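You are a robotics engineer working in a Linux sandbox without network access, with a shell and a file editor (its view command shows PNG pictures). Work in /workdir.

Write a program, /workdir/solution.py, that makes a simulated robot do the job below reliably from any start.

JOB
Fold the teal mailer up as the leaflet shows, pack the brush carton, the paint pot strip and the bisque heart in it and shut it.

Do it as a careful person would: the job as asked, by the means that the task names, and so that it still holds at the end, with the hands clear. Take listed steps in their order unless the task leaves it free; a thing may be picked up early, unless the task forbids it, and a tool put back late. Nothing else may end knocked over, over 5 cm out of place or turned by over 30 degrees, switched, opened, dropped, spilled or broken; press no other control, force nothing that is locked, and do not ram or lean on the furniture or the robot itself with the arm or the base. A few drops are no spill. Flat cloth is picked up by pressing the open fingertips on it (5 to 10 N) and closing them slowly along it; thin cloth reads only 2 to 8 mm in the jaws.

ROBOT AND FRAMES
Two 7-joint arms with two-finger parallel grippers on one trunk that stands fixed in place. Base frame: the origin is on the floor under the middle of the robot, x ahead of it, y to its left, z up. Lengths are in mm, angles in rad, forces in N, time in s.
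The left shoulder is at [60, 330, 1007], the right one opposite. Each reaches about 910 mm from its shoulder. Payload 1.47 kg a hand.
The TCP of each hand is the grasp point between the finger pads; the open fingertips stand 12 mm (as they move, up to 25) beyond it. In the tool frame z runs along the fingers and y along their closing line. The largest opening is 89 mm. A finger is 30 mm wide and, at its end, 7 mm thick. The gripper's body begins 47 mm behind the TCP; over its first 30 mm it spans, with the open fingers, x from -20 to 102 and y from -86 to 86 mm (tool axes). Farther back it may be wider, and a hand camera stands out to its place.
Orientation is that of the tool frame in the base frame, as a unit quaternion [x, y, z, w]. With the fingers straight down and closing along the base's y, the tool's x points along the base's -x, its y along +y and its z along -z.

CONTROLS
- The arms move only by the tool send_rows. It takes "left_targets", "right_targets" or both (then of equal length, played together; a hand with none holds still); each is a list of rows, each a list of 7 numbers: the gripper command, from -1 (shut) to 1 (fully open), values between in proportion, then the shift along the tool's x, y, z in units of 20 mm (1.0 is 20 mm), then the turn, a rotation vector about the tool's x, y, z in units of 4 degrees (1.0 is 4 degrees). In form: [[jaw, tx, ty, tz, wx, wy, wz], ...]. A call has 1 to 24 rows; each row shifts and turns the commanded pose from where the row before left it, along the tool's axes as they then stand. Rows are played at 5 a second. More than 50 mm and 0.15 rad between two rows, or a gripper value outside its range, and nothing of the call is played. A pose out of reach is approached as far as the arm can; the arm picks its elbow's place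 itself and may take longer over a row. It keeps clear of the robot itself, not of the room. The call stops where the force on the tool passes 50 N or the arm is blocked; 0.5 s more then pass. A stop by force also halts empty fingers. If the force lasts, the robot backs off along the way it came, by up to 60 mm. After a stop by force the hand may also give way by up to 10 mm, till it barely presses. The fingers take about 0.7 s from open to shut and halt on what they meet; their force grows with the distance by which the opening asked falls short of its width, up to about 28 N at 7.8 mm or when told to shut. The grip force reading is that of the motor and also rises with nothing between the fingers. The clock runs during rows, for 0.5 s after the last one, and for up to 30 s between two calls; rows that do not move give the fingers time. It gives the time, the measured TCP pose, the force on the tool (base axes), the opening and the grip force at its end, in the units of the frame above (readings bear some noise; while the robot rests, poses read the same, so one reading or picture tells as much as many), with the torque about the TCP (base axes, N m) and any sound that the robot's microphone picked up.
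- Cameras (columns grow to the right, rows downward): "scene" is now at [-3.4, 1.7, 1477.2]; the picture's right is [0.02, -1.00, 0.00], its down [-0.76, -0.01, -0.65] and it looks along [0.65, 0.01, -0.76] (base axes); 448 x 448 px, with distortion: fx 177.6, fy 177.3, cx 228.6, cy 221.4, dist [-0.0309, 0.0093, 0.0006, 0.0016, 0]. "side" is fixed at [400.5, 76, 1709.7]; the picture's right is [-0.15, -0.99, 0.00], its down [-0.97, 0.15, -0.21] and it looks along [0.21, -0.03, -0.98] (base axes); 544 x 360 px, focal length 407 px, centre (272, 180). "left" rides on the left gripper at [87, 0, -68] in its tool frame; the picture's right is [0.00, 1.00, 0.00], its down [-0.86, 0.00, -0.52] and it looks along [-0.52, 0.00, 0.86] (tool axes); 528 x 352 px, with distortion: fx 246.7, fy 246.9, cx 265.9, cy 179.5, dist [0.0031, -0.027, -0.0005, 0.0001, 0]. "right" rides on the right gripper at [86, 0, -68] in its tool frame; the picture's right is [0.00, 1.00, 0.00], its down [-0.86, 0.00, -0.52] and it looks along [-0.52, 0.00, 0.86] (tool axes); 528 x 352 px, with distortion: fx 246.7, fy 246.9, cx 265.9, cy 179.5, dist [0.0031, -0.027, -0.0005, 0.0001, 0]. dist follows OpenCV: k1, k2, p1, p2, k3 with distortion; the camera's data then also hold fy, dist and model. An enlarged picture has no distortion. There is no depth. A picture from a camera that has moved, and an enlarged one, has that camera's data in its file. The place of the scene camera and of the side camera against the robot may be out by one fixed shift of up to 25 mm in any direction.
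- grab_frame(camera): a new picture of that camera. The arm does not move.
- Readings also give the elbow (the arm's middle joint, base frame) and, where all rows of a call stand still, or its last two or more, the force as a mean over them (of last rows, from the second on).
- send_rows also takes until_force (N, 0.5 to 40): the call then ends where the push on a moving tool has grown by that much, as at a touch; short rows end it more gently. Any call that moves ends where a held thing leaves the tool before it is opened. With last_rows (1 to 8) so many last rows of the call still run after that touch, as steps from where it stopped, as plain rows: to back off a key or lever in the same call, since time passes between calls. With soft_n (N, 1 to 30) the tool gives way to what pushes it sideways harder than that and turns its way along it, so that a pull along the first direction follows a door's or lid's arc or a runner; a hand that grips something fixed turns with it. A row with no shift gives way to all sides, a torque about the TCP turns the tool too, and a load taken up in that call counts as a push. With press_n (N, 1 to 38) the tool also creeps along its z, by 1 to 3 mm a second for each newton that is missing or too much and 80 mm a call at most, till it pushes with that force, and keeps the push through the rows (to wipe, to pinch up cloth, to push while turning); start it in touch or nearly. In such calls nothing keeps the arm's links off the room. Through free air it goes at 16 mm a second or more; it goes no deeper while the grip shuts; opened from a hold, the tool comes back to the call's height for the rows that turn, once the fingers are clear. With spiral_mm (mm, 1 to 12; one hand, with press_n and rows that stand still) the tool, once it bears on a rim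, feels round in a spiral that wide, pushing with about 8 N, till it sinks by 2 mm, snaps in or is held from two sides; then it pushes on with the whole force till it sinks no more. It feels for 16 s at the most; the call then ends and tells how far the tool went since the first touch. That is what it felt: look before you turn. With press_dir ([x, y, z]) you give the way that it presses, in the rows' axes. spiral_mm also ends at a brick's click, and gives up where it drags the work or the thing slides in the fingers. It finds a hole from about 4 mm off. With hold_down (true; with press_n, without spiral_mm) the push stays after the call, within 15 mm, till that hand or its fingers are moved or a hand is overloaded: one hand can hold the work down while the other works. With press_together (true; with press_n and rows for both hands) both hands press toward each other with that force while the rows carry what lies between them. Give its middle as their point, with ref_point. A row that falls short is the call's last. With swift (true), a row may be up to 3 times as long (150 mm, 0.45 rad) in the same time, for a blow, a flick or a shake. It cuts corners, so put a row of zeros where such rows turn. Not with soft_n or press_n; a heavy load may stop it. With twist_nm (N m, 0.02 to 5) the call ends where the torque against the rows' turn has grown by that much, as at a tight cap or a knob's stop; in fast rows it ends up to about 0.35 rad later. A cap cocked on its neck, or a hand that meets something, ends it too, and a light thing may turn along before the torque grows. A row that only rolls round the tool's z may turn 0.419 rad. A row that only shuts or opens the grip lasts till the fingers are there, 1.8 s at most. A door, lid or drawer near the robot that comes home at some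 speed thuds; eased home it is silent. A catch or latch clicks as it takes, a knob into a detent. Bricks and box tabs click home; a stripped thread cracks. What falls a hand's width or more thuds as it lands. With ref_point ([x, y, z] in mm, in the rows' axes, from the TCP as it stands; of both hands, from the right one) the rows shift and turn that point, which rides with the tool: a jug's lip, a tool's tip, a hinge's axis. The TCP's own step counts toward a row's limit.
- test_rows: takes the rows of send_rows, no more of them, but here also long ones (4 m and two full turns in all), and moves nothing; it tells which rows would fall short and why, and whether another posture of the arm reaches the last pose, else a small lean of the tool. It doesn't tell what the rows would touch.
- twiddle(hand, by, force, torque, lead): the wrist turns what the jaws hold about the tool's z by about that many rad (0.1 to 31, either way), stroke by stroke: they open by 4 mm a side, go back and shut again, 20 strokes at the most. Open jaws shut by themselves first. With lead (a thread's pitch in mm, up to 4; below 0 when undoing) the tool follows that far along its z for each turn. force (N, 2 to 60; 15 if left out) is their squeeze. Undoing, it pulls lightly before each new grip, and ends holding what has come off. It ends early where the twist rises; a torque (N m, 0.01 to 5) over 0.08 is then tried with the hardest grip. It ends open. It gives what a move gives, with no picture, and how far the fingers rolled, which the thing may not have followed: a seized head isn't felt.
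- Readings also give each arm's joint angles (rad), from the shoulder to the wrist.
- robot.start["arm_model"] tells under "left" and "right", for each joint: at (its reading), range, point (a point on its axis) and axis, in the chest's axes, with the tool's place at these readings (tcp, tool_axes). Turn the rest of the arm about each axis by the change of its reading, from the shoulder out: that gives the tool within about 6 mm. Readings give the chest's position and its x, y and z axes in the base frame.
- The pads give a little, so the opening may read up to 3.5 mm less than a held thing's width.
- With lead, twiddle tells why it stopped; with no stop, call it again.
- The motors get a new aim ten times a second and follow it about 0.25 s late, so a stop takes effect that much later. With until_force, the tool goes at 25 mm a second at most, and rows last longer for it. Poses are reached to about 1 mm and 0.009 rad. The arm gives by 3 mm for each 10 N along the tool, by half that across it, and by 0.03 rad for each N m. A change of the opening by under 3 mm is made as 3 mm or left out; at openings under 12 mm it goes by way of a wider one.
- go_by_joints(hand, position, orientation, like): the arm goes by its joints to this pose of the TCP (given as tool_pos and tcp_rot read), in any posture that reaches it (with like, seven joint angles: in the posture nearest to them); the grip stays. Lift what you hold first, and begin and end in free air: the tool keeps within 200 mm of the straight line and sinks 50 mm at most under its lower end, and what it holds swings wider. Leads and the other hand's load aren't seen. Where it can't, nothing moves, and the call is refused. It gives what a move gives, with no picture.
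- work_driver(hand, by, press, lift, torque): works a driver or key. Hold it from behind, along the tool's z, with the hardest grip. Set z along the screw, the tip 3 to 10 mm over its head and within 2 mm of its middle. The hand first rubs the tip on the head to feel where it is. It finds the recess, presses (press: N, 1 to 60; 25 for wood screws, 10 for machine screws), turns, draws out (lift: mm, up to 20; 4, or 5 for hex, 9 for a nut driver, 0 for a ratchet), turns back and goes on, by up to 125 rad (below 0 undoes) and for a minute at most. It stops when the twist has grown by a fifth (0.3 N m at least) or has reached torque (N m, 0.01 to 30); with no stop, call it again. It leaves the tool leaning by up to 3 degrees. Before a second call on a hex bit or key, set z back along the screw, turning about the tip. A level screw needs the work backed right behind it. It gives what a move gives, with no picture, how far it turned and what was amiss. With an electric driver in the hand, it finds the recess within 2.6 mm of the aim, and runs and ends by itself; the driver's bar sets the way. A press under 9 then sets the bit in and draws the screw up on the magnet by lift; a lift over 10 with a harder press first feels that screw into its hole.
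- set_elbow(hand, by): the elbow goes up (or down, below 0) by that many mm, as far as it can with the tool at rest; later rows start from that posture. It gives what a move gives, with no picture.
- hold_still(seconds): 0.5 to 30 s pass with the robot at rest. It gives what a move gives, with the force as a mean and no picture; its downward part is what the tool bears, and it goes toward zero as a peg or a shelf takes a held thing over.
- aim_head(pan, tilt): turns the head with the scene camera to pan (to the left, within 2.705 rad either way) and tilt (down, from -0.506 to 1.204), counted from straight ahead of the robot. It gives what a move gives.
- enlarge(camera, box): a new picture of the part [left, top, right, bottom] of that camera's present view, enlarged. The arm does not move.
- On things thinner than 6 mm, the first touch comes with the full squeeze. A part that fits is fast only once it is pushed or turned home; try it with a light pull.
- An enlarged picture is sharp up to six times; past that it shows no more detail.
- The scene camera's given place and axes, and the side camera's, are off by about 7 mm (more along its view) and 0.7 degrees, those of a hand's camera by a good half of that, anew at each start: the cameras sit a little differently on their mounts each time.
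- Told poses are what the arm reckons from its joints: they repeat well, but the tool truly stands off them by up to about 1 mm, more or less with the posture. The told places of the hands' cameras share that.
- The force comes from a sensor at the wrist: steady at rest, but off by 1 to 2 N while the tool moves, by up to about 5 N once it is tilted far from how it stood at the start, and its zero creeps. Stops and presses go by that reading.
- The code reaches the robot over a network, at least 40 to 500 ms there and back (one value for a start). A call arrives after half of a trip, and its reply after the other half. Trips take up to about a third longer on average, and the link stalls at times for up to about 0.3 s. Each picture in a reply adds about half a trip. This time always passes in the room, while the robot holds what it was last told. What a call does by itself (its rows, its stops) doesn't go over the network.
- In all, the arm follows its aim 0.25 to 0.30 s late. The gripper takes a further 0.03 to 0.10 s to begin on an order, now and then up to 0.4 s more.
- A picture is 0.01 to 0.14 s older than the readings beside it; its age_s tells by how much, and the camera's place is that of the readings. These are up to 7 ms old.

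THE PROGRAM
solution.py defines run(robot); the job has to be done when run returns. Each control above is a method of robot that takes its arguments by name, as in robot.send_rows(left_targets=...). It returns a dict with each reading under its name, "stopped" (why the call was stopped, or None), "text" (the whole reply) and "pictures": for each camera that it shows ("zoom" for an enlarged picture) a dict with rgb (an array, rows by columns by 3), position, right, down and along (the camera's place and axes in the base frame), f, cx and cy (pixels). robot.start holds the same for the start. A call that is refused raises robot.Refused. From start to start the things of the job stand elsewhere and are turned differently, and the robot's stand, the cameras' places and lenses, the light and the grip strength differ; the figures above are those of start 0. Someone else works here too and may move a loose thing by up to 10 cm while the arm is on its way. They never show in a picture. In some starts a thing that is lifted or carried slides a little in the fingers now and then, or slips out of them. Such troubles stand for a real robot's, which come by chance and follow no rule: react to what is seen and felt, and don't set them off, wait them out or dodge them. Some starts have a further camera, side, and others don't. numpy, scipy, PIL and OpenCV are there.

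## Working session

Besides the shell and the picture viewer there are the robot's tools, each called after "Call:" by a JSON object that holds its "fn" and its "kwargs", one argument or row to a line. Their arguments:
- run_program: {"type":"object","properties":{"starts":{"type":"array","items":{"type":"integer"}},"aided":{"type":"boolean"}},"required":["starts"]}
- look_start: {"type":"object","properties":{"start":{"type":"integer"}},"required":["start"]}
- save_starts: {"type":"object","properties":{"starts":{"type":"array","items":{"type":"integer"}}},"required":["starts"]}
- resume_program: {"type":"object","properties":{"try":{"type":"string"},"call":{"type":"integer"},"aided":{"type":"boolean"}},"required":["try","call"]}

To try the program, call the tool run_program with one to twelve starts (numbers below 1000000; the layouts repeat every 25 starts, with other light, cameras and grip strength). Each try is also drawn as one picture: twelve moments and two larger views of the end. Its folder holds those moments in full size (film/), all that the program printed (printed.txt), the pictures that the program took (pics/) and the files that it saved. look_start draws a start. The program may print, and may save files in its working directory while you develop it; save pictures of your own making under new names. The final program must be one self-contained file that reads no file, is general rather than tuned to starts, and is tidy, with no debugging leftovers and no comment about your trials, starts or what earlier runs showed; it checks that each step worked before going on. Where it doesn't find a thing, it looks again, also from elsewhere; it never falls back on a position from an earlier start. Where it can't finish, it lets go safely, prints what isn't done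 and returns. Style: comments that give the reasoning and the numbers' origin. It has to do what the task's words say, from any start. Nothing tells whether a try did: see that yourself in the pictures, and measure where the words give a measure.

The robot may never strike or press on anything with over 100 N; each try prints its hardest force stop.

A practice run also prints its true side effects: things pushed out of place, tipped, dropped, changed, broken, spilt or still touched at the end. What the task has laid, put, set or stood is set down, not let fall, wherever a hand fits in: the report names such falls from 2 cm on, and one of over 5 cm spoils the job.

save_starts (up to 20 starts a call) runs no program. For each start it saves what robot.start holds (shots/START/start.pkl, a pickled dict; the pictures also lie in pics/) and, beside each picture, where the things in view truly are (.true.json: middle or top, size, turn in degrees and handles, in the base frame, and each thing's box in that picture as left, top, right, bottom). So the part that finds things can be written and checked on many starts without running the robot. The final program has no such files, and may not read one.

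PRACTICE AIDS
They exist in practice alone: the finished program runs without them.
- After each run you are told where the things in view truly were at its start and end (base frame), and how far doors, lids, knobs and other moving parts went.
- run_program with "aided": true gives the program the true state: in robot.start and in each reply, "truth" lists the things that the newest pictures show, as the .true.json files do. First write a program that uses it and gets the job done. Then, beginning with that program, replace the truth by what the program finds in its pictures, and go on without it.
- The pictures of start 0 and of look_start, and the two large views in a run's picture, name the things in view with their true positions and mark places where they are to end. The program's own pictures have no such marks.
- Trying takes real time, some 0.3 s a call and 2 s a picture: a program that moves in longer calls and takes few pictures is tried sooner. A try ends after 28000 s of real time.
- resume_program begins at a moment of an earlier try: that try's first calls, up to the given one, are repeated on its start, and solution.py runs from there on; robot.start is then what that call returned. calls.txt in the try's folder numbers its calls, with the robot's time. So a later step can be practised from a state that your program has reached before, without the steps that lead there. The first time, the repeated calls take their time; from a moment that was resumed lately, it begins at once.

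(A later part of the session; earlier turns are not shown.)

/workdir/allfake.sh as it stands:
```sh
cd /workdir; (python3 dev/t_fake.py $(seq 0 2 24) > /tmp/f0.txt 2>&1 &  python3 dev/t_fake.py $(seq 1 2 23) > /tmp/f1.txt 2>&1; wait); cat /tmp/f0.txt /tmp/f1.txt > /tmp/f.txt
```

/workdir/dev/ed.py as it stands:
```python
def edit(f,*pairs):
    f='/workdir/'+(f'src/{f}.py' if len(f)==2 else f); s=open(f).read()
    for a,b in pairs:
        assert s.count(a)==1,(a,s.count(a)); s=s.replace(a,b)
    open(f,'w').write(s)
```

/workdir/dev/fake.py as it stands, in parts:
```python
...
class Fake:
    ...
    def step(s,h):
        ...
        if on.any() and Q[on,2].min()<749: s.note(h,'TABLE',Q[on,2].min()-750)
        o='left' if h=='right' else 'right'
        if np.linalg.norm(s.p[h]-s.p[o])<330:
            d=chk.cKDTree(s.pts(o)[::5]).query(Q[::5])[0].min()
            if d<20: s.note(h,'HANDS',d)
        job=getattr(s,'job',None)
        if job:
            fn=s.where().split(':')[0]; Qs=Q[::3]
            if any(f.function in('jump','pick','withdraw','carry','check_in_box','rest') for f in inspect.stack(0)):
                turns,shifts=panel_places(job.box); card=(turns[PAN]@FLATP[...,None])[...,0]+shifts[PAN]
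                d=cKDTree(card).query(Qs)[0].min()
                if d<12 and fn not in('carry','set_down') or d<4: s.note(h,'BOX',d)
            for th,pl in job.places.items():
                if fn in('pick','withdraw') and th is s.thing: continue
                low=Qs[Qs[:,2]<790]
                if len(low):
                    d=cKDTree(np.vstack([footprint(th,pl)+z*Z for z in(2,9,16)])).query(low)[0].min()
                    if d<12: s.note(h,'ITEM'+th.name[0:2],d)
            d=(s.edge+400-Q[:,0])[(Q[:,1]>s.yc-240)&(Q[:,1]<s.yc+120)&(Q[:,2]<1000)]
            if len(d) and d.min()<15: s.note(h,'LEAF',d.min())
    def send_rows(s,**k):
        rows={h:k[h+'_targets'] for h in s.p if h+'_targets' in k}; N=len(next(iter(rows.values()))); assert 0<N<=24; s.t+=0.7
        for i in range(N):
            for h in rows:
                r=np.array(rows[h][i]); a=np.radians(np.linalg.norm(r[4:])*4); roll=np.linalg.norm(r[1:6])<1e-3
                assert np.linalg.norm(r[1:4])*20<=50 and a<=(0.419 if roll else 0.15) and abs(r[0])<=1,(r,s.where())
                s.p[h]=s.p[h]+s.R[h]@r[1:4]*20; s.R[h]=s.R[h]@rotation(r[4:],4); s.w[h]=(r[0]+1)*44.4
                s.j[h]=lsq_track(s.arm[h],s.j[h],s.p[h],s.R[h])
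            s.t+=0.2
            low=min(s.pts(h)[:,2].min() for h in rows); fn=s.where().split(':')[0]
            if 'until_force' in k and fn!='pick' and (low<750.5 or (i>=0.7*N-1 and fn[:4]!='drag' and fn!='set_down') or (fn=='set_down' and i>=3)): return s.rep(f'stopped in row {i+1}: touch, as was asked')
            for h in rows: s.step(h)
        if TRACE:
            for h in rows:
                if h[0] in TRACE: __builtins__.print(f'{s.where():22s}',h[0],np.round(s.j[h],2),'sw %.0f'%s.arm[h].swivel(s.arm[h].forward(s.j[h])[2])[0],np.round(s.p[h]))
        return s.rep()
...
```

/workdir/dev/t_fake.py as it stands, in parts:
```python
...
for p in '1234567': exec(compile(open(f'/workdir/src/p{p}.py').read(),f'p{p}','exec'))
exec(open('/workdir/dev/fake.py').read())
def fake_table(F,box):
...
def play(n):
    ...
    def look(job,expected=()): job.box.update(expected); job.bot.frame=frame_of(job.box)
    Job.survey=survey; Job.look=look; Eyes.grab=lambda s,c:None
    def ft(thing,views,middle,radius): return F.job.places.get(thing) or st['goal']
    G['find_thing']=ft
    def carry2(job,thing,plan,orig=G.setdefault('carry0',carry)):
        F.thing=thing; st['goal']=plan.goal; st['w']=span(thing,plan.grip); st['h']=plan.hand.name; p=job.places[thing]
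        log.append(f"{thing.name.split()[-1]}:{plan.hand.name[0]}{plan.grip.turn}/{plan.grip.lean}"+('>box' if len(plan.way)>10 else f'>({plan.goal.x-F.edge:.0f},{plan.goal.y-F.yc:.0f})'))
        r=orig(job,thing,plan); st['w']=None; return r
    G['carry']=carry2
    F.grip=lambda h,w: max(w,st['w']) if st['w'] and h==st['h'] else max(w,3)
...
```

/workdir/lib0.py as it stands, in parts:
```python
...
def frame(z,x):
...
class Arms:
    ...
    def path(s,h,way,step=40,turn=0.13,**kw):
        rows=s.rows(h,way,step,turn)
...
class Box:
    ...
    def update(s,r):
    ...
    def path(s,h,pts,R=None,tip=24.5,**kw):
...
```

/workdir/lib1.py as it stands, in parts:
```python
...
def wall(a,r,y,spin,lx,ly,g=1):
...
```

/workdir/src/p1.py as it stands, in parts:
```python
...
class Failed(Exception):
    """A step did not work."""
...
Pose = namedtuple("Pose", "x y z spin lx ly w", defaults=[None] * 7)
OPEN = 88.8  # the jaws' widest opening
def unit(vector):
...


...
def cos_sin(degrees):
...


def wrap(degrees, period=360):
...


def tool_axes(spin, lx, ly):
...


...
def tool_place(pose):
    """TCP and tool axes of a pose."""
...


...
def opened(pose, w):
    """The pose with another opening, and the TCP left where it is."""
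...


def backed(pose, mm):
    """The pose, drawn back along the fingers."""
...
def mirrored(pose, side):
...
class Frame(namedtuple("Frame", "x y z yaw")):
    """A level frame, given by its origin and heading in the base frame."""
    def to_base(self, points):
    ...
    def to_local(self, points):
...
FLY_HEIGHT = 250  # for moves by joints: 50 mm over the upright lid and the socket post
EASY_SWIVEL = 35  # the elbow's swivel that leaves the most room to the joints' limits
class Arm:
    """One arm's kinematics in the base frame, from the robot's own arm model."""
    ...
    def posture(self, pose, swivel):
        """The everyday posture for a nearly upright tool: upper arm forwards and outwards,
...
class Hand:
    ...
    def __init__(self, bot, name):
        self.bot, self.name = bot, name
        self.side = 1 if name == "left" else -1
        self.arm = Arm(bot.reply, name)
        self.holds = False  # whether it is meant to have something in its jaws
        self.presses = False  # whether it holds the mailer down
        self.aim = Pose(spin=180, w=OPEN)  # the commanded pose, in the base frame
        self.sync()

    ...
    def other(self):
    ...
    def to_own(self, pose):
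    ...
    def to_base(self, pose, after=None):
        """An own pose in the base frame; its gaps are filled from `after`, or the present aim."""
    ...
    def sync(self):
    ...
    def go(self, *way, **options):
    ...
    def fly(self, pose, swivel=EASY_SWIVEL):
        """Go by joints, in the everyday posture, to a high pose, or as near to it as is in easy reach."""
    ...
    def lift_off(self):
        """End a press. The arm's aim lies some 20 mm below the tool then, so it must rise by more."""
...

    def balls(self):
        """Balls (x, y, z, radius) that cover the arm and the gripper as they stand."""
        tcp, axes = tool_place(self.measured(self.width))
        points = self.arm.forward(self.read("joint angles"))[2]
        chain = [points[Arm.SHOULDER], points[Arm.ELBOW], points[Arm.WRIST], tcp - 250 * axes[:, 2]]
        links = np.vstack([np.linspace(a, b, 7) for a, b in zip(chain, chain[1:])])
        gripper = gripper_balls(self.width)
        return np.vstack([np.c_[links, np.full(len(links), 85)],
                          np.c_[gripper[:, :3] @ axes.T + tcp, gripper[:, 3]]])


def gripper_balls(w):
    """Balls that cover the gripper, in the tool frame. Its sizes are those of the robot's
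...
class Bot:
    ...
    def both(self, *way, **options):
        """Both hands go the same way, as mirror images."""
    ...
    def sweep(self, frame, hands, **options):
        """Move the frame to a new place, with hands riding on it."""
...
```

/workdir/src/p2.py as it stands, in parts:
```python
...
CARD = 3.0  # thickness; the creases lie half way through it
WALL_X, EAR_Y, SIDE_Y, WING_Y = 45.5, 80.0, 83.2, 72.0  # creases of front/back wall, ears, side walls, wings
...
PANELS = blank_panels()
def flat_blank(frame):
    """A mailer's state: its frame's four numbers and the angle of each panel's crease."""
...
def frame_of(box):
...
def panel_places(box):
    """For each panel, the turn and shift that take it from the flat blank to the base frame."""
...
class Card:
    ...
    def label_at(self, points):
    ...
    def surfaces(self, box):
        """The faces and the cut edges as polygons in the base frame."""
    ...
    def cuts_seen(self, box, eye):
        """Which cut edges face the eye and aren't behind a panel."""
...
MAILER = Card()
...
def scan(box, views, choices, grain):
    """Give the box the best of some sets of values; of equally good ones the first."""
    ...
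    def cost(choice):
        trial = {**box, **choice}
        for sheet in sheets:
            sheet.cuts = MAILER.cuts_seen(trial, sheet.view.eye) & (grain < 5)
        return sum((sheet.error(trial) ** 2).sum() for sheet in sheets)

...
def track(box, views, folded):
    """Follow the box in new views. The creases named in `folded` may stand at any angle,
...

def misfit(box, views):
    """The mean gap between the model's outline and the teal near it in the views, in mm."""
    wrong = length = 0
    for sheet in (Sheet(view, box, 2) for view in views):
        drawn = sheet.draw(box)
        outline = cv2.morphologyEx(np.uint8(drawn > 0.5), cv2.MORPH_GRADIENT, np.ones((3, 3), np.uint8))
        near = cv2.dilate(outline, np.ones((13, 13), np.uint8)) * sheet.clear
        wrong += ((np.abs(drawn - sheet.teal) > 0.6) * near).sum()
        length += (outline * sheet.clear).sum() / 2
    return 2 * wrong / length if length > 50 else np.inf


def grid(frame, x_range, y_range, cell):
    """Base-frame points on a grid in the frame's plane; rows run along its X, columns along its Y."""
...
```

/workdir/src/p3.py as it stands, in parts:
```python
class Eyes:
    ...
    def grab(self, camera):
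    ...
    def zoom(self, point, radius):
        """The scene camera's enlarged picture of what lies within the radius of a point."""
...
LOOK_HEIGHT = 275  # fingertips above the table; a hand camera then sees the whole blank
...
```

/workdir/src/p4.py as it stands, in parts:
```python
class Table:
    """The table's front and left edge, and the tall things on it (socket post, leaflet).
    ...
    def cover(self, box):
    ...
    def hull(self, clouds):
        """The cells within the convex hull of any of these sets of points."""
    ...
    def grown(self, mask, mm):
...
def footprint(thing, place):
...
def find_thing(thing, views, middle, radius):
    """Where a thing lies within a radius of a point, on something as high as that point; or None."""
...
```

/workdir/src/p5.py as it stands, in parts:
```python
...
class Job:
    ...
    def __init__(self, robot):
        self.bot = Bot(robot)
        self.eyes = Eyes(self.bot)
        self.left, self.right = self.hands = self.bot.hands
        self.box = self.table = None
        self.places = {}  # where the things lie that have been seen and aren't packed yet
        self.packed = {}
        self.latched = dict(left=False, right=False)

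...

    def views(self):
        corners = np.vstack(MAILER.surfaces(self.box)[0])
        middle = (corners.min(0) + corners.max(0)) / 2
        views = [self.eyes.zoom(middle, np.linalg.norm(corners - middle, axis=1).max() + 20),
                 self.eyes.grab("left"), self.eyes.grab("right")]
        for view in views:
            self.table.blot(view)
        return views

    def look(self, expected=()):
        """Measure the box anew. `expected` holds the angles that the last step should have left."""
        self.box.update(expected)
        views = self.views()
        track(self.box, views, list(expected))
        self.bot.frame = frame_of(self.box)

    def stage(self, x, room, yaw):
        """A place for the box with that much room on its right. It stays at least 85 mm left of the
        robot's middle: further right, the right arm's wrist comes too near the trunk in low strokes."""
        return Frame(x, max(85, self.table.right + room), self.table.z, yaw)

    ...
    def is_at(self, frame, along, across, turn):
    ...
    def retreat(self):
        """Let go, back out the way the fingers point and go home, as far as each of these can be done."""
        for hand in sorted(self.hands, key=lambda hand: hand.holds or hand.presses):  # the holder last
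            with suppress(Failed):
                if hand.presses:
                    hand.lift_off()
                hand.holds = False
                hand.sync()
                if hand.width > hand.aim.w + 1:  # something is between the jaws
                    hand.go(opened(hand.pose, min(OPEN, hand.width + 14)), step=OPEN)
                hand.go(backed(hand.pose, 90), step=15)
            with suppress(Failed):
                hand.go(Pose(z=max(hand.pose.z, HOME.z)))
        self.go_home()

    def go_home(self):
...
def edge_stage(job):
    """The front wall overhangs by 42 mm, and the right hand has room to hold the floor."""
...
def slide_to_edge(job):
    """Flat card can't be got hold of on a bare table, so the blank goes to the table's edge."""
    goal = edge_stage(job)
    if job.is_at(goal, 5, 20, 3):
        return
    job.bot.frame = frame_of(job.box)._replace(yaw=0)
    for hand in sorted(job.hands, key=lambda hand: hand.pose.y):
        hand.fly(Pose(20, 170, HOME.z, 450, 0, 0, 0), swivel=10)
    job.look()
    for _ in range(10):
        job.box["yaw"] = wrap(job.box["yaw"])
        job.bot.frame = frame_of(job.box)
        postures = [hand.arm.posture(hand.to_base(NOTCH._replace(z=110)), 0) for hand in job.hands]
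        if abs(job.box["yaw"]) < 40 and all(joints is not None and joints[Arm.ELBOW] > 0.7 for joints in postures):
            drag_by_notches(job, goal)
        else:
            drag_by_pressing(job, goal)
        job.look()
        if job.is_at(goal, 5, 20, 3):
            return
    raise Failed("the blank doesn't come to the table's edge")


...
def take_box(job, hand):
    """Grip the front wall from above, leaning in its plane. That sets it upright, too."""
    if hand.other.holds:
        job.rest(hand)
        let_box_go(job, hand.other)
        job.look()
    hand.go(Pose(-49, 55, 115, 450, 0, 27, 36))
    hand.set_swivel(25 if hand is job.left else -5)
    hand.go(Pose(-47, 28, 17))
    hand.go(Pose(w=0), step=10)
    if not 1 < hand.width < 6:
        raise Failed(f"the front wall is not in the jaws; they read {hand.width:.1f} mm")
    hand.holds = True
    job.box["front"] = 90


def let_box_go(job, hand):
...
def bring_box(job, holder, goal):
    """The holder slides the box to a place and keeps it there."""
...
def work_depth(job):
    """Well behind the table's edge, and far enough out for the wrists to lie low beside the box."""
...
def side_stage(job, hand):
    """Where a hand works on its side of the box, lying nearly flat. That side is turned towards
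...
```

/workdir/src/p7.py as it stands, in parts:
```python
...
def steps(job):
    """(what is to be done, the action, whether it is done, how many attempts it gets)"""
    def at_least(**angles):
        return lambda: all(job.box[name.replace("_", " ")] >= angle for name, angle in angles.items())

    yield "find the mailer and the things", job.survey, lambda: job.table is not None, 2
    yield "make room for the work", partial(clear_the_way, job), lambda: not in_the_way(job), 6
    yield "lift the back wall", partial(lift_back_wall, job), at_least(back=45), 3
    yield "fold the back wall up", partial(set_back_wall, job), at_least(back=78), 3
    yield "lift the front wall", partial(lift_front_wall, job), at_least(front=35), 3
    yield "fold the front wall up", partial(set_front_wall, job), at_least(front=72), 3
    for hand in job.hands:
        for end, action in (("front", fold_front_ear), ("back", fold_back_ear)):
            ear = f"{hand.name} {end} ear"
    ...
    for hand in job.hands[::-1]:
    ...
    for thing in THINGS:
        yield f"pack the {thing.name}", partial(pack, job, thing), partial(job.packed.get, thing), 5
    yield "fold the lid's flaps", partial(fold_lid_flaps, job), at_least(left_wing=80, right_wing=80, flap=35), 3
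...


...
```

View /workdir/v/lay.png

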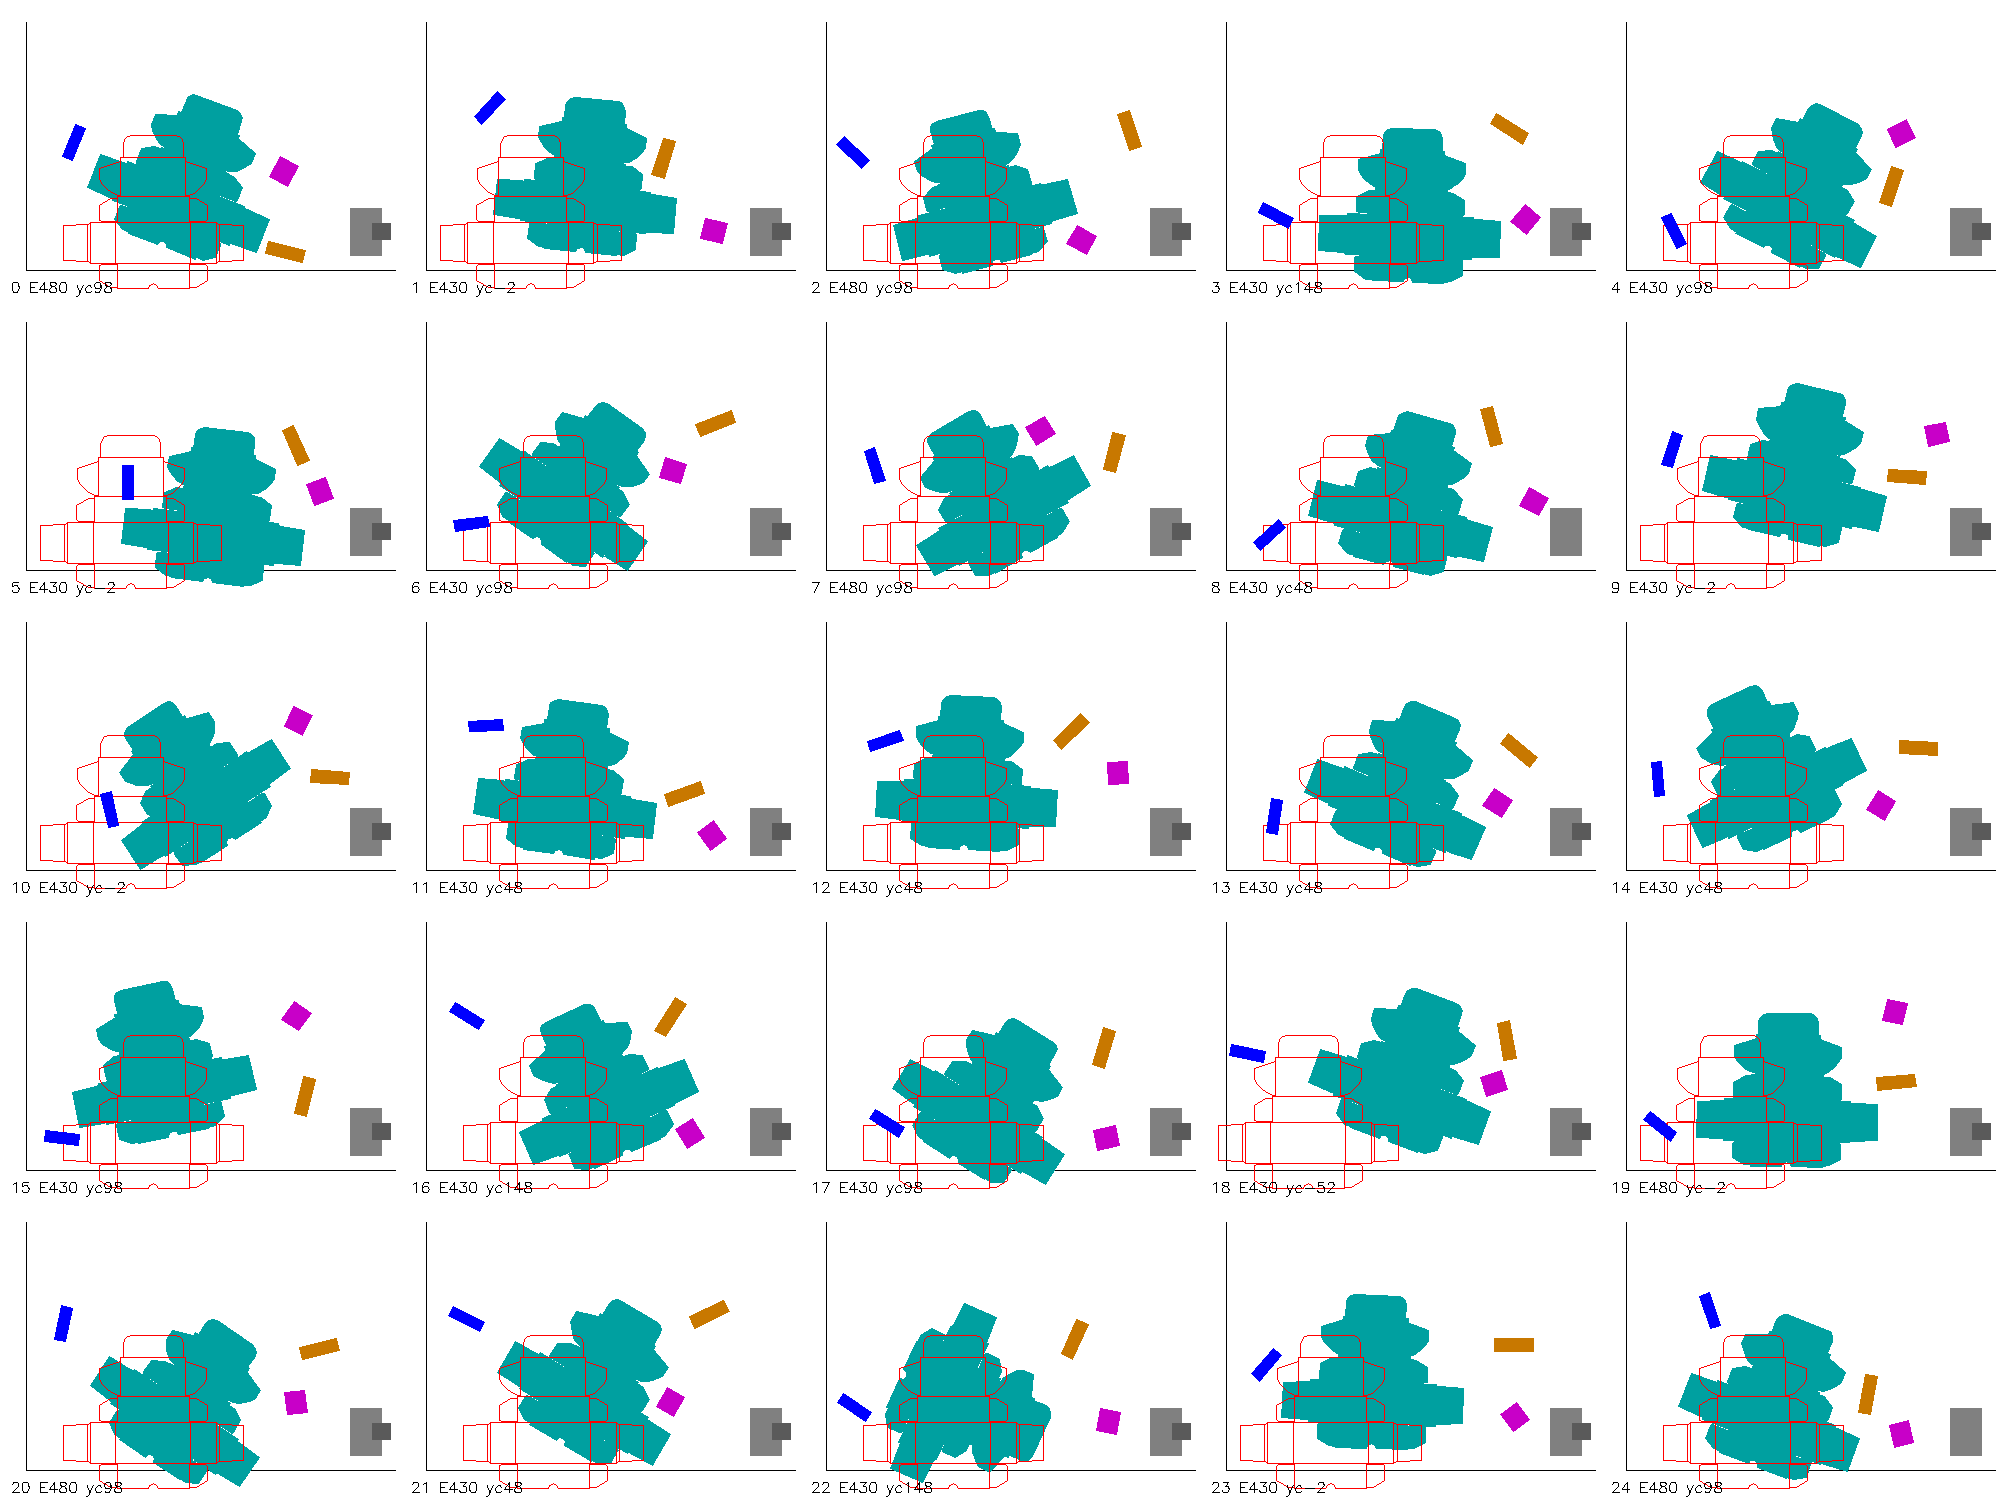

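```bash
cd /workdir; cat > src/p6.py <<'E'


# ------------------------------------------------------- picking things up, packing

# turn: the bearing of the camera's side in the thing's frame. lean: towards the camera's side.
# A hand only leans about its closing line, and keeps that lean, so the thing stays level.
Grip = namedtuple("Grip", "turn lean")
# How a thing is moved: by which hand and grip, through which poses, and where it lies at the end.
Plan = namedtuple("Plan", "hand grip way goal")

AWAY = Pose(400, 430, FLY_HEIGHT, 270, 0, 20, 0)  # the idle hand, in the table's frame
CARRY = 26  # a carried thing's underside: just over the other things, so that a slip does no harm
OVER_WALL = 73  # likewise, 13 mm over the box's walls
# The box is only wide enough for jaws that close along Y, so the long things go in by their ends.
# Leaning 12 degrees to the front keeps the gripper off the lid. The carton and the strip lie side
# by side with room for a finger's edge between them, the heart on both. (X, Z) of their undersides:
SLOTS = {CARTON: (-14, CARD), STRIP: (22, CARD), HEART: (4, CARD + THING_HEIGHT)}
PACK_LEAN = 12
# From here a hand's camera sees the box's floor over the front wall.
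OVER_BOX = Pose(15, 20, 90, 180, -PACK_LEAN, 0, OPEN)
# Clearances to plan with. The gripper's balls and the obstacles both err on the large side by
# 10 mm or more, so the second is still clear.
MARGINS = (4, -12)


def span(thing, grip):
    return thing.length if grip.turn % 180 == 90 else thing.width


def raised(pose, mm):
    return pose._replace(z=pose.z + mm)


def holding(hand, thing, place, grip, spin=None):
    """The hand's own pose for a thing that lies at a place. The pads' lower corner stays 4 mm up."""
    height = 4 + 15 * abs(cos_sin(grip.lean)[1])
    x, y, z, own_spin = hand.to_own(Pose(place.x, place.y, place.z + height, place.yaw + grip.turn, 0, 0, 0))[:4]
    spin = 150 + (own_spin - 150) % 360 if spin is None else spin
    return Pose(x, y, z, spin, *(grip.lean * np.array(cos_sin(spin))), span(thing, grip))


def in_box(box, x, y, z, grip):
    """The place of a thing at this point of the box, held with the hand's camera to the front."""
    return Frame(*frame_of(box).to_base([x, y, z]), box["yaw"] + 180 - grip.turn)


class Planner:
    """Finds hand, grip and way for moving one thing, clear of everything else that is known."""

    def __init__(self, job, thing):
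        self.job, self.thing, self.table = job, thing, job.table
        job.bot.frame = job.table.frame
        turns, shifts = panel_places(job.box)
        flat = grid(Frame(0, 0, CARD / 2, 0), (-104, 240), (-204, 204), 8).reshape(-1, 3)
        panels = MAILER.label_at(flat)
        card = (turns[panels] @ flat[..., None])[panels >= 0, :, 0] + shifts[panels[panels >= 0]]
        self.others = [footprint(other, place) + 10 * Z for other, place in job.places.items() if other is not thing]
        self.obstacles = cKDTree(np.vstack([self.table.obstacles, card[card[:, 2] > self.table.z + 10], *self.others]))

    def room(self, hand, pose):
        tcp, axes = tool_place(hand.to_base(pose))
        balls = gripper_balls(pose.w)
        return (self.obstacles.query(balls[:, :3] @ axes.T + tcp)[0] - balls[:, 3]).min()

    @staticmethod
    def reaches(hand, pose):
        joints = hand.arm.posture(pose, EASY_SWIVEL)
        return joints is not None and joints[Arm.ELBOW] > 0.6

    def can_hold(self, hand, pose, margin):
        wide = opened(pose, min(OPEN, pose.w + 20))
        return (self.room(hand, wide) > margin
                and all(self.reaches(hand, hand.to_base(part)) for part in (backed(wide, 50), pose)))

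    def route(self, hand, grip, start, end, margin):
        """The roomiest of some straight or bowed lines between two poses that keeps over the table, or None."""
        shares, spins = np.linspace(0, 1, 13), np.linspace(start.spin, end.spin, 13)
        aside = np.cross(Z, unit(np.subtract(end[:3], start[:3]) + 1e-6))
        ways = []
        for bow in (0, 40, -40, 80, -80):
            points = np.linspace(start[:3], end[:3], 13) + np.outer(bow * np.sin(np.pi * shares), aside) + CARRY * Z
            way = [Pose(*point, spin, *(grip.lean * np.array(cos_sin(spin))), start.w)
                   for point, spin in zip(points, spins)]
            rooms = np.array([self.room(hand, pose) for pose in way])
            under = np.array([hand.to_base(pose)[:3] for pose in way])
            if rooms.min() > margin and self.table.at(self.table.free, under).all():
                ways.append(((np.maximum(12 - rooms, 0) ** 2).sum() + abs(bow) / 40, way))
        return next((way for _, way in sorted(ways)
                     if all(self.reaches(hand, hand.to_base(pose)) for pose in way[3::3])), None)

    def holds(self, place, turns, leans, margin):
        """The hands and grips that can take the thing from a place, the nearer hand first."""
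        if self.thing is HEART:  # it can also be held between a flank and the lobe opposite
            turns = (0, 90, 180, 270, 45, 135, 225, 315)
        for hand in sorted(self.job.hands, key=lambda hand: np.linalg.norm(hand.arm.shoulder - place[:3])):
            for grip in itertools.starmap(Grip, itertools.product(turns, leans)):
                pose = holding(hand, self.thing, place, grip)
                if self.can_hold(hand, pose, margin):
                    yield hand, grip, pose

    def to_box(self, place, margin):
        """To the box's side, with a grip and a hand that can go on from there to the thing's slot."""
        box, (x, z) = self.job.box, SLOTS[self.thing]
        side = np.sign(frame_of(box).to_local(place[:3])[1])
        for hand, grip, start in self.holds(place, (90, 270), [PACK_LEAN], margin):
            goal = in_box(box, -25, 160 * side, 0, grip)
            gate, slot = (holding(hand, self.thing, frame, grip) for frame in (goal, in_box(box, x, 0, z, grip)))
            needed = [hand.to_base(pose) for pose in (raised(gate, OVER_WALL), raised(slot, OVER_WALL - z), slot)]
            if all(self.reaches(hand, pose) for pose in needed):
                way = self.route(hand, grip, start, gate, margin)
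                if way:
                    return Plan(hand, grip, way, goal)
        return None

    def to_table(self, place, spots, margin, suits=lambda goal: True):
        """To the first of some spots that can be got to, in a turn that suits."""
        holds = list(self.holds(place, (0, 180, 90, 270), (0, -12, 12, -24, 24), margin))
        for spot, (hand, grip, start) in itertools.product(spots, holds[:12]):
            for spin in sorted((190, 270, 360, 450), key=lambda spin: abs(spin - start.spin)):
                goal = Frame(*spot, mirrored(Pose(0, 0, 0, spin, 0, 0, 0), hand.side).spin - grip.turn)
                end = holding(hand, self.thing, goal, grip)
                if self.can_hold(hand, end, margin) and suits(goal):
                    way = self.route(hand, grip, start, end, margin)
                    if way:
                        return Plan(hand, grip, way, goal)
        return None

    def spots(self, shunned, near):
        """Places for the thing outside a zone, with the whole of it on free table, nearest first."""
        table = self.table
        barred = table.grown(shunned | ~table.free, self.thing.length / 2 + 8)
        if self.others:
            barred |= table.grown(table.hull(self.others), 75)
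        spots = table.points[::6, ::6][~barred[::6, ::6]]
        stretch = np.min([np.linalg.norm((spots - hand.arm.shoulder)[:, :2], axis=1) for hand in self.job.hands], 0)
        cost = np.linalg.norm(spots - near, axis=1) + 3 * np.maximum(stretch - 680, 0)
        return spots[np.argsort(cost)][:25]


def roomiest(make_plan):
    return next(filter(None, map(make_plan, MARGINS)), None)


def search(job, thing):
    """Look for a thing all over the table, from several places."""
    table = job.table
    middle = np.array([np.mean(Table.X_RANGE), table.left - 330, table.z])
    for x, y, spin in ((0, 210, 450), (60, 230, 190), (0, 200, 290)):
        job.bot.frame = Frame(table.front + 80, *middle[1:], 0)
        for hand in sorted(job.hands, key=lambda hand: hand.pose.y):
            hand.fly(Pose(x, y, LOOK_HEIGHT, spin, 0, 0, OPEN))
        views = [job.eyes.zoom(middle, 430), job.eyes.grab("left"), job.eyes.grab("right")]
        place = find_thing(thing, views, middle, 480)
        if place and table.at(table.free, np.array(place[:3])):
            job.places[thing] = place
            break
    job.go_home()
    return thing in job.places


def withdraw(hand):
    """From over a thing, up and back towards the shoulder, to where a move by joints can begin."""
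    aim = hand.to_base(Pose(z=FLY_HEIGHT))
    away = aim[:2] - hand.arm.shoulder[:2]
    x, y = aim[:2] - unit(away) * max(0, np.linalg.norm(away) - 620)
    hand.go(hand.to_own(aim._replace(x=x, y=y)))


def fetch(job, thing, plan):
    """Take the thing and carry it along the plan's way. It may have been moved meanwhile, so the
    last look is from 5 cm; if it isn't there, the hand withdraws and this tells False."""
    hand, place = plan.hand, job.places.pop(thing)
    job.bot.frame = job.table.frame
    pose = holding(hand, thing, place, plan.grip)
    width, wide = pose.w, min(OPEN, pose.w + 20)
    hand.other.fly(AWAY)
    hand.fly(opened(pose, wide)._replace(z=FLY_HEIGHT))
    hand.go(Pose(), backed(opened(pose, wide), 50))
    seen = find_thing(thing, [job.eyes.grab(hand.name)], np.array(place[:3]), 110)
    turn = seen and wrap(seen.yaw - place.yaw, 180)
    if not seen or np.linalg.norm(np.subtract(seen[:3], place[:3])) > 15 or abs(turn) > 12:
        if seen:
            job.places[thing] = seen
        withdraw(hand)
        job.go_home()
        return False
    place = seen._replace(yaw=place.yaw + turn)
    pose = opened(holding(hand, thing, place, plan.grip, pose.spin + hand.side * turn), wide)
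    # The carton's ends leave only 2 mm a side, so a finger may land on one: then try a little aside.
    for aside in (0, 2.5, -2.5):
        down = Pose(*(pose[:3] + aside * tool_axes(*pose[3:6])[:, 1]), *pose[3:])
        hand.go(backed(down, 20))
        if not hand.go(down, step=5, until_force=4):
            break
        hand.go(backed(hand.pose, 12))
    else:
        raise Failed(f"the fingers don't get round the {thing.name}")
    hand.go(opened(hand.pose, width - 9), step=OPEN)  # 8 mm short gives the full squeeze
    if abs(hand.width - width + 1) > 5:
        raise Failed(f"the {thing.name} is not in the jaws; they read {hand.width:.1f} mm")
    hand.holds = thing
    hand.go(raised(hand.pose, CARRY), step=12)
    hand.go(*(opened(pose, hand.aim.w) for pose in plan.way[1:]), step=25)
    return True


def put_down(hand, thing, place, grip):
    """Lower the thing to its place till it stands there, let go, and rise 5 cm."""
    pose = holding(hand, thing, place, grip, hand.pose.spin)
    hand.go(raised(opened(pose, hand.aim.w), 9), step=15, until_force=8)
    hand.set_down()
    hand.go(raised(opened(pose, hand.aim.w), 50), step=15)


def move_on_table(job, thing, plan):
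    if fetch(job, thing, plan):
        put_down(plan.hand, thing, plan.goal, plan.grip)
        seen = find_thing(thing, [job.eyes.grab(plan.hand.name)], np.array(plan.goal[:3]), 60)
        if seen:
            job.places[thing] = seen
        withdraw(plan.hand)
        job.go_home()


def work_zone(job):
    """The part of the table that the blank and the low fingers will sweep."""
    start, goal = frame_of(job.box), edge_stage(job)
    boxes = [flat_blank(Frame(*frame)) for frame in np.linspace(start._replace(yaw=wrap(start.yaw)), goal, 12)]
    boxes += [{**flat_blank(side_stage(job, hand)), "back": 60} for hand in job.hands]
    zone = job.table.hull([np.vstack(MAILER.surfaces(box)[0]) for box in boxes[11:]])
    zone |= np.any([job.table.cover(box) for box in boxes], axis=0)
    return job.table.grown(zone, 22)


def in_the_way(job):
    zone = work_zone(job)
    return [thing for thing in THINGS
            if thing not in job.places or job.table.at(zone, footprint(thing, job.places[thing])).any()]


def clear_the_way(job):
    """Set aside those of the three things that lie where the mailer will be worked on."""
    for thing in in_the_way(job):
        if thing not in job.places and not search(job, thing):
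            raise Failed(f"the {thing.name} is nowhere to be seen")
        if thing in in_the_way(job):
            planner, place = Planner(job, thing), job.places[thing]
            plan = roomiest(partial(planner.to_table, place, planner.spots(work_zone(job), place[:3])))
            if not plan:
                raise Failed(f"there is no way to set the {thing.name} aside")
            move_on_table(job, thing, plan)


def lid_stage(job):
    """Nearly square, for both hands lie flat beside the box at once."""
    return job.stage(work_depth(job), 460, -2)


def look_in_box(job, thing, hand):
    """From over the box, see whether the thing lies inside: on the floor or on another one."""
    job.bot.frame = box = frame_of(job.box)
    hand.go(Pose(z=OVER_BOX.z), OVER_BOX)
    view = job.eyes.grab(hand.name)
    for z in (CARD, CARD + THING_HEIGHT):
        seen = find_thing(thing, [view], box.to_base(z * Z), 60)
        if seen and (abs(box.to_local(seen[:3])[:2]) < (WALL_X, EAR_Y)).all():
            job.packed.add(thing)
    hand.go(Pose(-25, 120, 130, 220), Pose(-25, 200, FLY_HEIGHT, 270))
    job.go_home()


def put_in_box(job, thing, plan):
    """The thing is carried low to the box's side, and only there lifted over the wall."""
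    hand, grip, (x, z) = plan.hand, plan.grip, SLOTS[thing]
    if fetch(job, thing, plan):
        job.look()
        slot = in_box(job.box, x, 0, z, grip)
        hand.go(raised(hand.pose, OVER_WALL - CARRY), step=20)
        hand.go(raised(opened(holding(hand, thing, slot, grip), hand.aim.w), OVER_WALL - z), step=20)
        put_down(hand, thing, slot, grip)
        job.put_in.add(thing)
        look_in_box(job, thing, hand)


def pack(job, thing):
    """Put a thing in its slot. If no hand can take it there from where it lies, it is first laid
    beside the box, turned so that one can."""
    if job.right.holds or not job.is_at(lid_stage(job), 35, 45, 15):
        bring_box(job, job.right, lid_stage(job))
        let_box_go(job, job.right)
        job.bot.both(Pose(z=FLY_HEIGHT))
        job.go_home()
    if thing not in job.places:  # it slipped, was moved, or wasn't seen in the box
        job.bot.frame = frame_of(job.box)
        job.left.go(Pose(-25, 120, 150, 220, -PACK_LEAN, 0), raised(OVER_BOX, 30))
        look_in_box(job, thing, job.left)
        if thing in job.packed or not search(job, thing):
            job.packed |= job.put_in & {thing}  # hidden in the box, then, where it was felt to stand
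            return
    job.look()
    planner, place = Planner(job, thing), job.places[thing]
    plan = roomiest(partial(planner.to_box, place))
    if plan:
        put_in_box(job, thing, plan)
        return
    box = frame_of(job.box)
    near = box.to_base([-25, 180 * np.sign(box.to_local(place[:3])[1]), 0])
    spots = planner.spots(job.table.grown(job.table.cover(job.box), 30), near)
    plan = roomiest(lambda margin: planner.to_table(place, spots, margin, partial(planner.to_box, margin=margin)))
    if not plan:
        raise Failed(f"there is no way to get the {thing.name} to the box")
    move_on_table(job, thing, plan)
E
python3 - <<'E'
import sys; sys.path.insert(0,'/workdir/dev')
from ed import edit
edit('p1',("self.holds = False  # whether it is meant to have something in its jaws","self.holds = None  # what it is meant to have in its jaws"),
('''    def balls(self):''','''    def set_down(self):
        """Lower the thing in the jaws till it stands, and open them by 5 mm a side."""
        self.go(Pose(z=-4), step=2.5, until_force=4)
        self.holds = None
        self.go(opened(self.pose, min(OPEN, self.width + 10)), step=OPEN)

    def balls(self):'''))
edit('p5',("self.packed = {}\n","self.put_in, self.packed = set(), set()  # set down in the box; known to have stayed there\n"),
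('''        for hand in sorted(self.hands, key=lambda hand: hand.holds or hand.presses):  # the holder last
            with suppress(Failed):
                if hand.presses:
                    hand.lift_off()
                hand.holds = False
                hand.sync()
                if hand.width''','''        for hand in sorted(self.hands, key=lambda hand: bool(hand.holds or hand.presses)):  # the holder last
            with suppress(Failed):
                if hand.presses:
                    hand.lift_off()
                hand.sync()
                if hand.holds in THINGS and hand.width > hand.aim.w + 2:
                    hand.set_down()
            with suppress(Failed):
                hand.holds = None
                if hand.width'''),
("    hand.holds = True\n","    hand.holds = MAILER\n"),("    hand.holds = False\n    hand.go(Pose(w=30))","    hand.holds = None\n    hand.go(Pose(w=30))"),
("hand.go(Pose(z=max(hand.pose.z, HOME.z)))","hand.go(Pose(z=max(hand.pose.z, FLY_HEIGHT)))"),
("hand.fly(Pose(20, 170, HOME.z, 450","hand.fly(Pose(20, 170, FLY_HEIGHT, 450"),
('''        track(self.box, views, list(expected))
''','''        track(self.box, views, list(expected))
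        if misfit(self.box, views) > 2.5:  # it was moved, or a crease is far from where it should be
            self.box.update(before)
            views = self.views(margin=130)
            relocate(self.box, views)
            track(self.box, views, [name for name in PANELS if name in expected or self.box[name] > 20])
'''),
("        views = self.views()\n        track","        before, views = dict(self.box), self.views(margin=20)\n        track"),
("def views(self):","def views(self, margin):"),(".max() + 20),",".max() + margin),"))
edit('p2',("            sheet.cuts = MAILER.cuts_seen(trial, sheet.view.eye) & (grain < 5)","            sheet.cuts = MAILER.cuts_seen(trial, sheet.view.eye) if grain < 5 else sheet.cuts"),
('''def misfit(''','''def relocate(box, views):
    """Find the box's place again within 12 cm and 30 degrees."""
    shifts = range(-120, 121, 20)
    scan(box, views, [dict(x=box["x"] + x, y=box["y"] + y, yaw=box["yaw"] + turn)
                      for x, y, turn in itertools.product(shifts, shifts, range(-30, 31, 15))], 10)


def misfit('''))
edit('p7',("partial(job.packed.get, thing), 5","partial(job.packed.__contains__, thing), 7"))
edit('dev/t_fake.py',("return F.job.places.get(thing) or st['goal']","return st['at']"),
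("def carry2(job,thing,plan,orig=G.setdefault('carry0',carry)):","def carry2(job,thing,plan,orig=G.setdefault('carry0',fetch)):"),
("p=job.places[thing]\n","st['at']=job.places[thing]\n"),
("('>box' if len(plan.way)>10 else","('>box' if sys._getframe(1).f_code.co_name=='put_in_box' else"),
("        r=orig(job,thing,plan); st['w']=None; return r\n    G['carry']=carry2","""        return orig(job,thing,plan)
    def put2(hand,thing,place,grip,orig=G.setdefault('put0',put_down)):
        orig(hand,thing,place,grip); st['w']=None; st['at']=place
    G['fetch']=carry2; G['put_down']=put2"""))
edit('dev/fake.py',("fn!='pick'","fn not in('fetch','put_down')"),("('jump','pick','withdraw','carry','check_in_box','rest')","('jump','fetch','withdraw','put_in_box','look_in_box','rest')"),("fn not in('carry','set_down')","fn not in('put_in_box','put_down','set_down')"),("if fn in('pick','withdraw') and","if fn in('fetch','withdraw') and"),("(fn=='set_down' and i>=3)","(fn=='set_down' and i>=2)"))
E
sed -i 's/    left.set_swivel(55)\n    job.bot.move({left: \[Pose(-60, 150/XX/' src/p7.py; export OMP_NUM_THREADS=1 OPENBLAS_NUM_THREADS=1; python3 dev/t_fake.py 3 5 8
```

```text
3 E430.0 yc148.0 t=669 cpu=12 strip:l0/0>(342,236) carton:r0/0>(126,-100) carton:l90/12>box strip:l90/12>box heart:l315/12>box 
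      lift_front_wall:261 l:J7=0.19 | set_front_wall:281 l:TABLE=-2 | take_box:303 l:J2sw=-0.35 l:SWING=-93 | fold_side_wall:415 l:J7=0.14 | fold_side_wall:417 l:J7=0.16 | fetch:177 l:J7=0.16 | fetch:178 l:J7=0.16 | fetch:203 l:BOX=3
5 E430.0 yc-2.0 t=679 cpu=11 strip:l0/-12>(342,242) carton:r90/12>box strip:l0/-12>(126,266) strip:l270/12>box heart:r180/12>box 
      drag_by_notches:145 r:J2sw=-0.45 r:SWING=-134 | set_front_wall:281 l:TABLE=-2 | shut_lid:92 l:SWING=-22 | shut_lid:128 l:J7=0.11
8 E430 yc-2 t=636 cpu=10 strip:l0/0>(342,266) carton:r90/12>box strip:l270/12>box heart:r0/12>box 
      put_down:212 l:J4straight=0.62 | set_front_wall:281 l:TABLE=-2 | fetch:178 r:LEAF=4 | fetch:192 r:LEAF=2 | fetch:193 r:LEAF=1 | fetch:198 r:LEAF=1 | fetch:202 r:LEAF=1 | fetch:203 l:BOX=10 | shut_lid:92 l:SWING=-22 | shut_lid:128 l:J7=0.11
```

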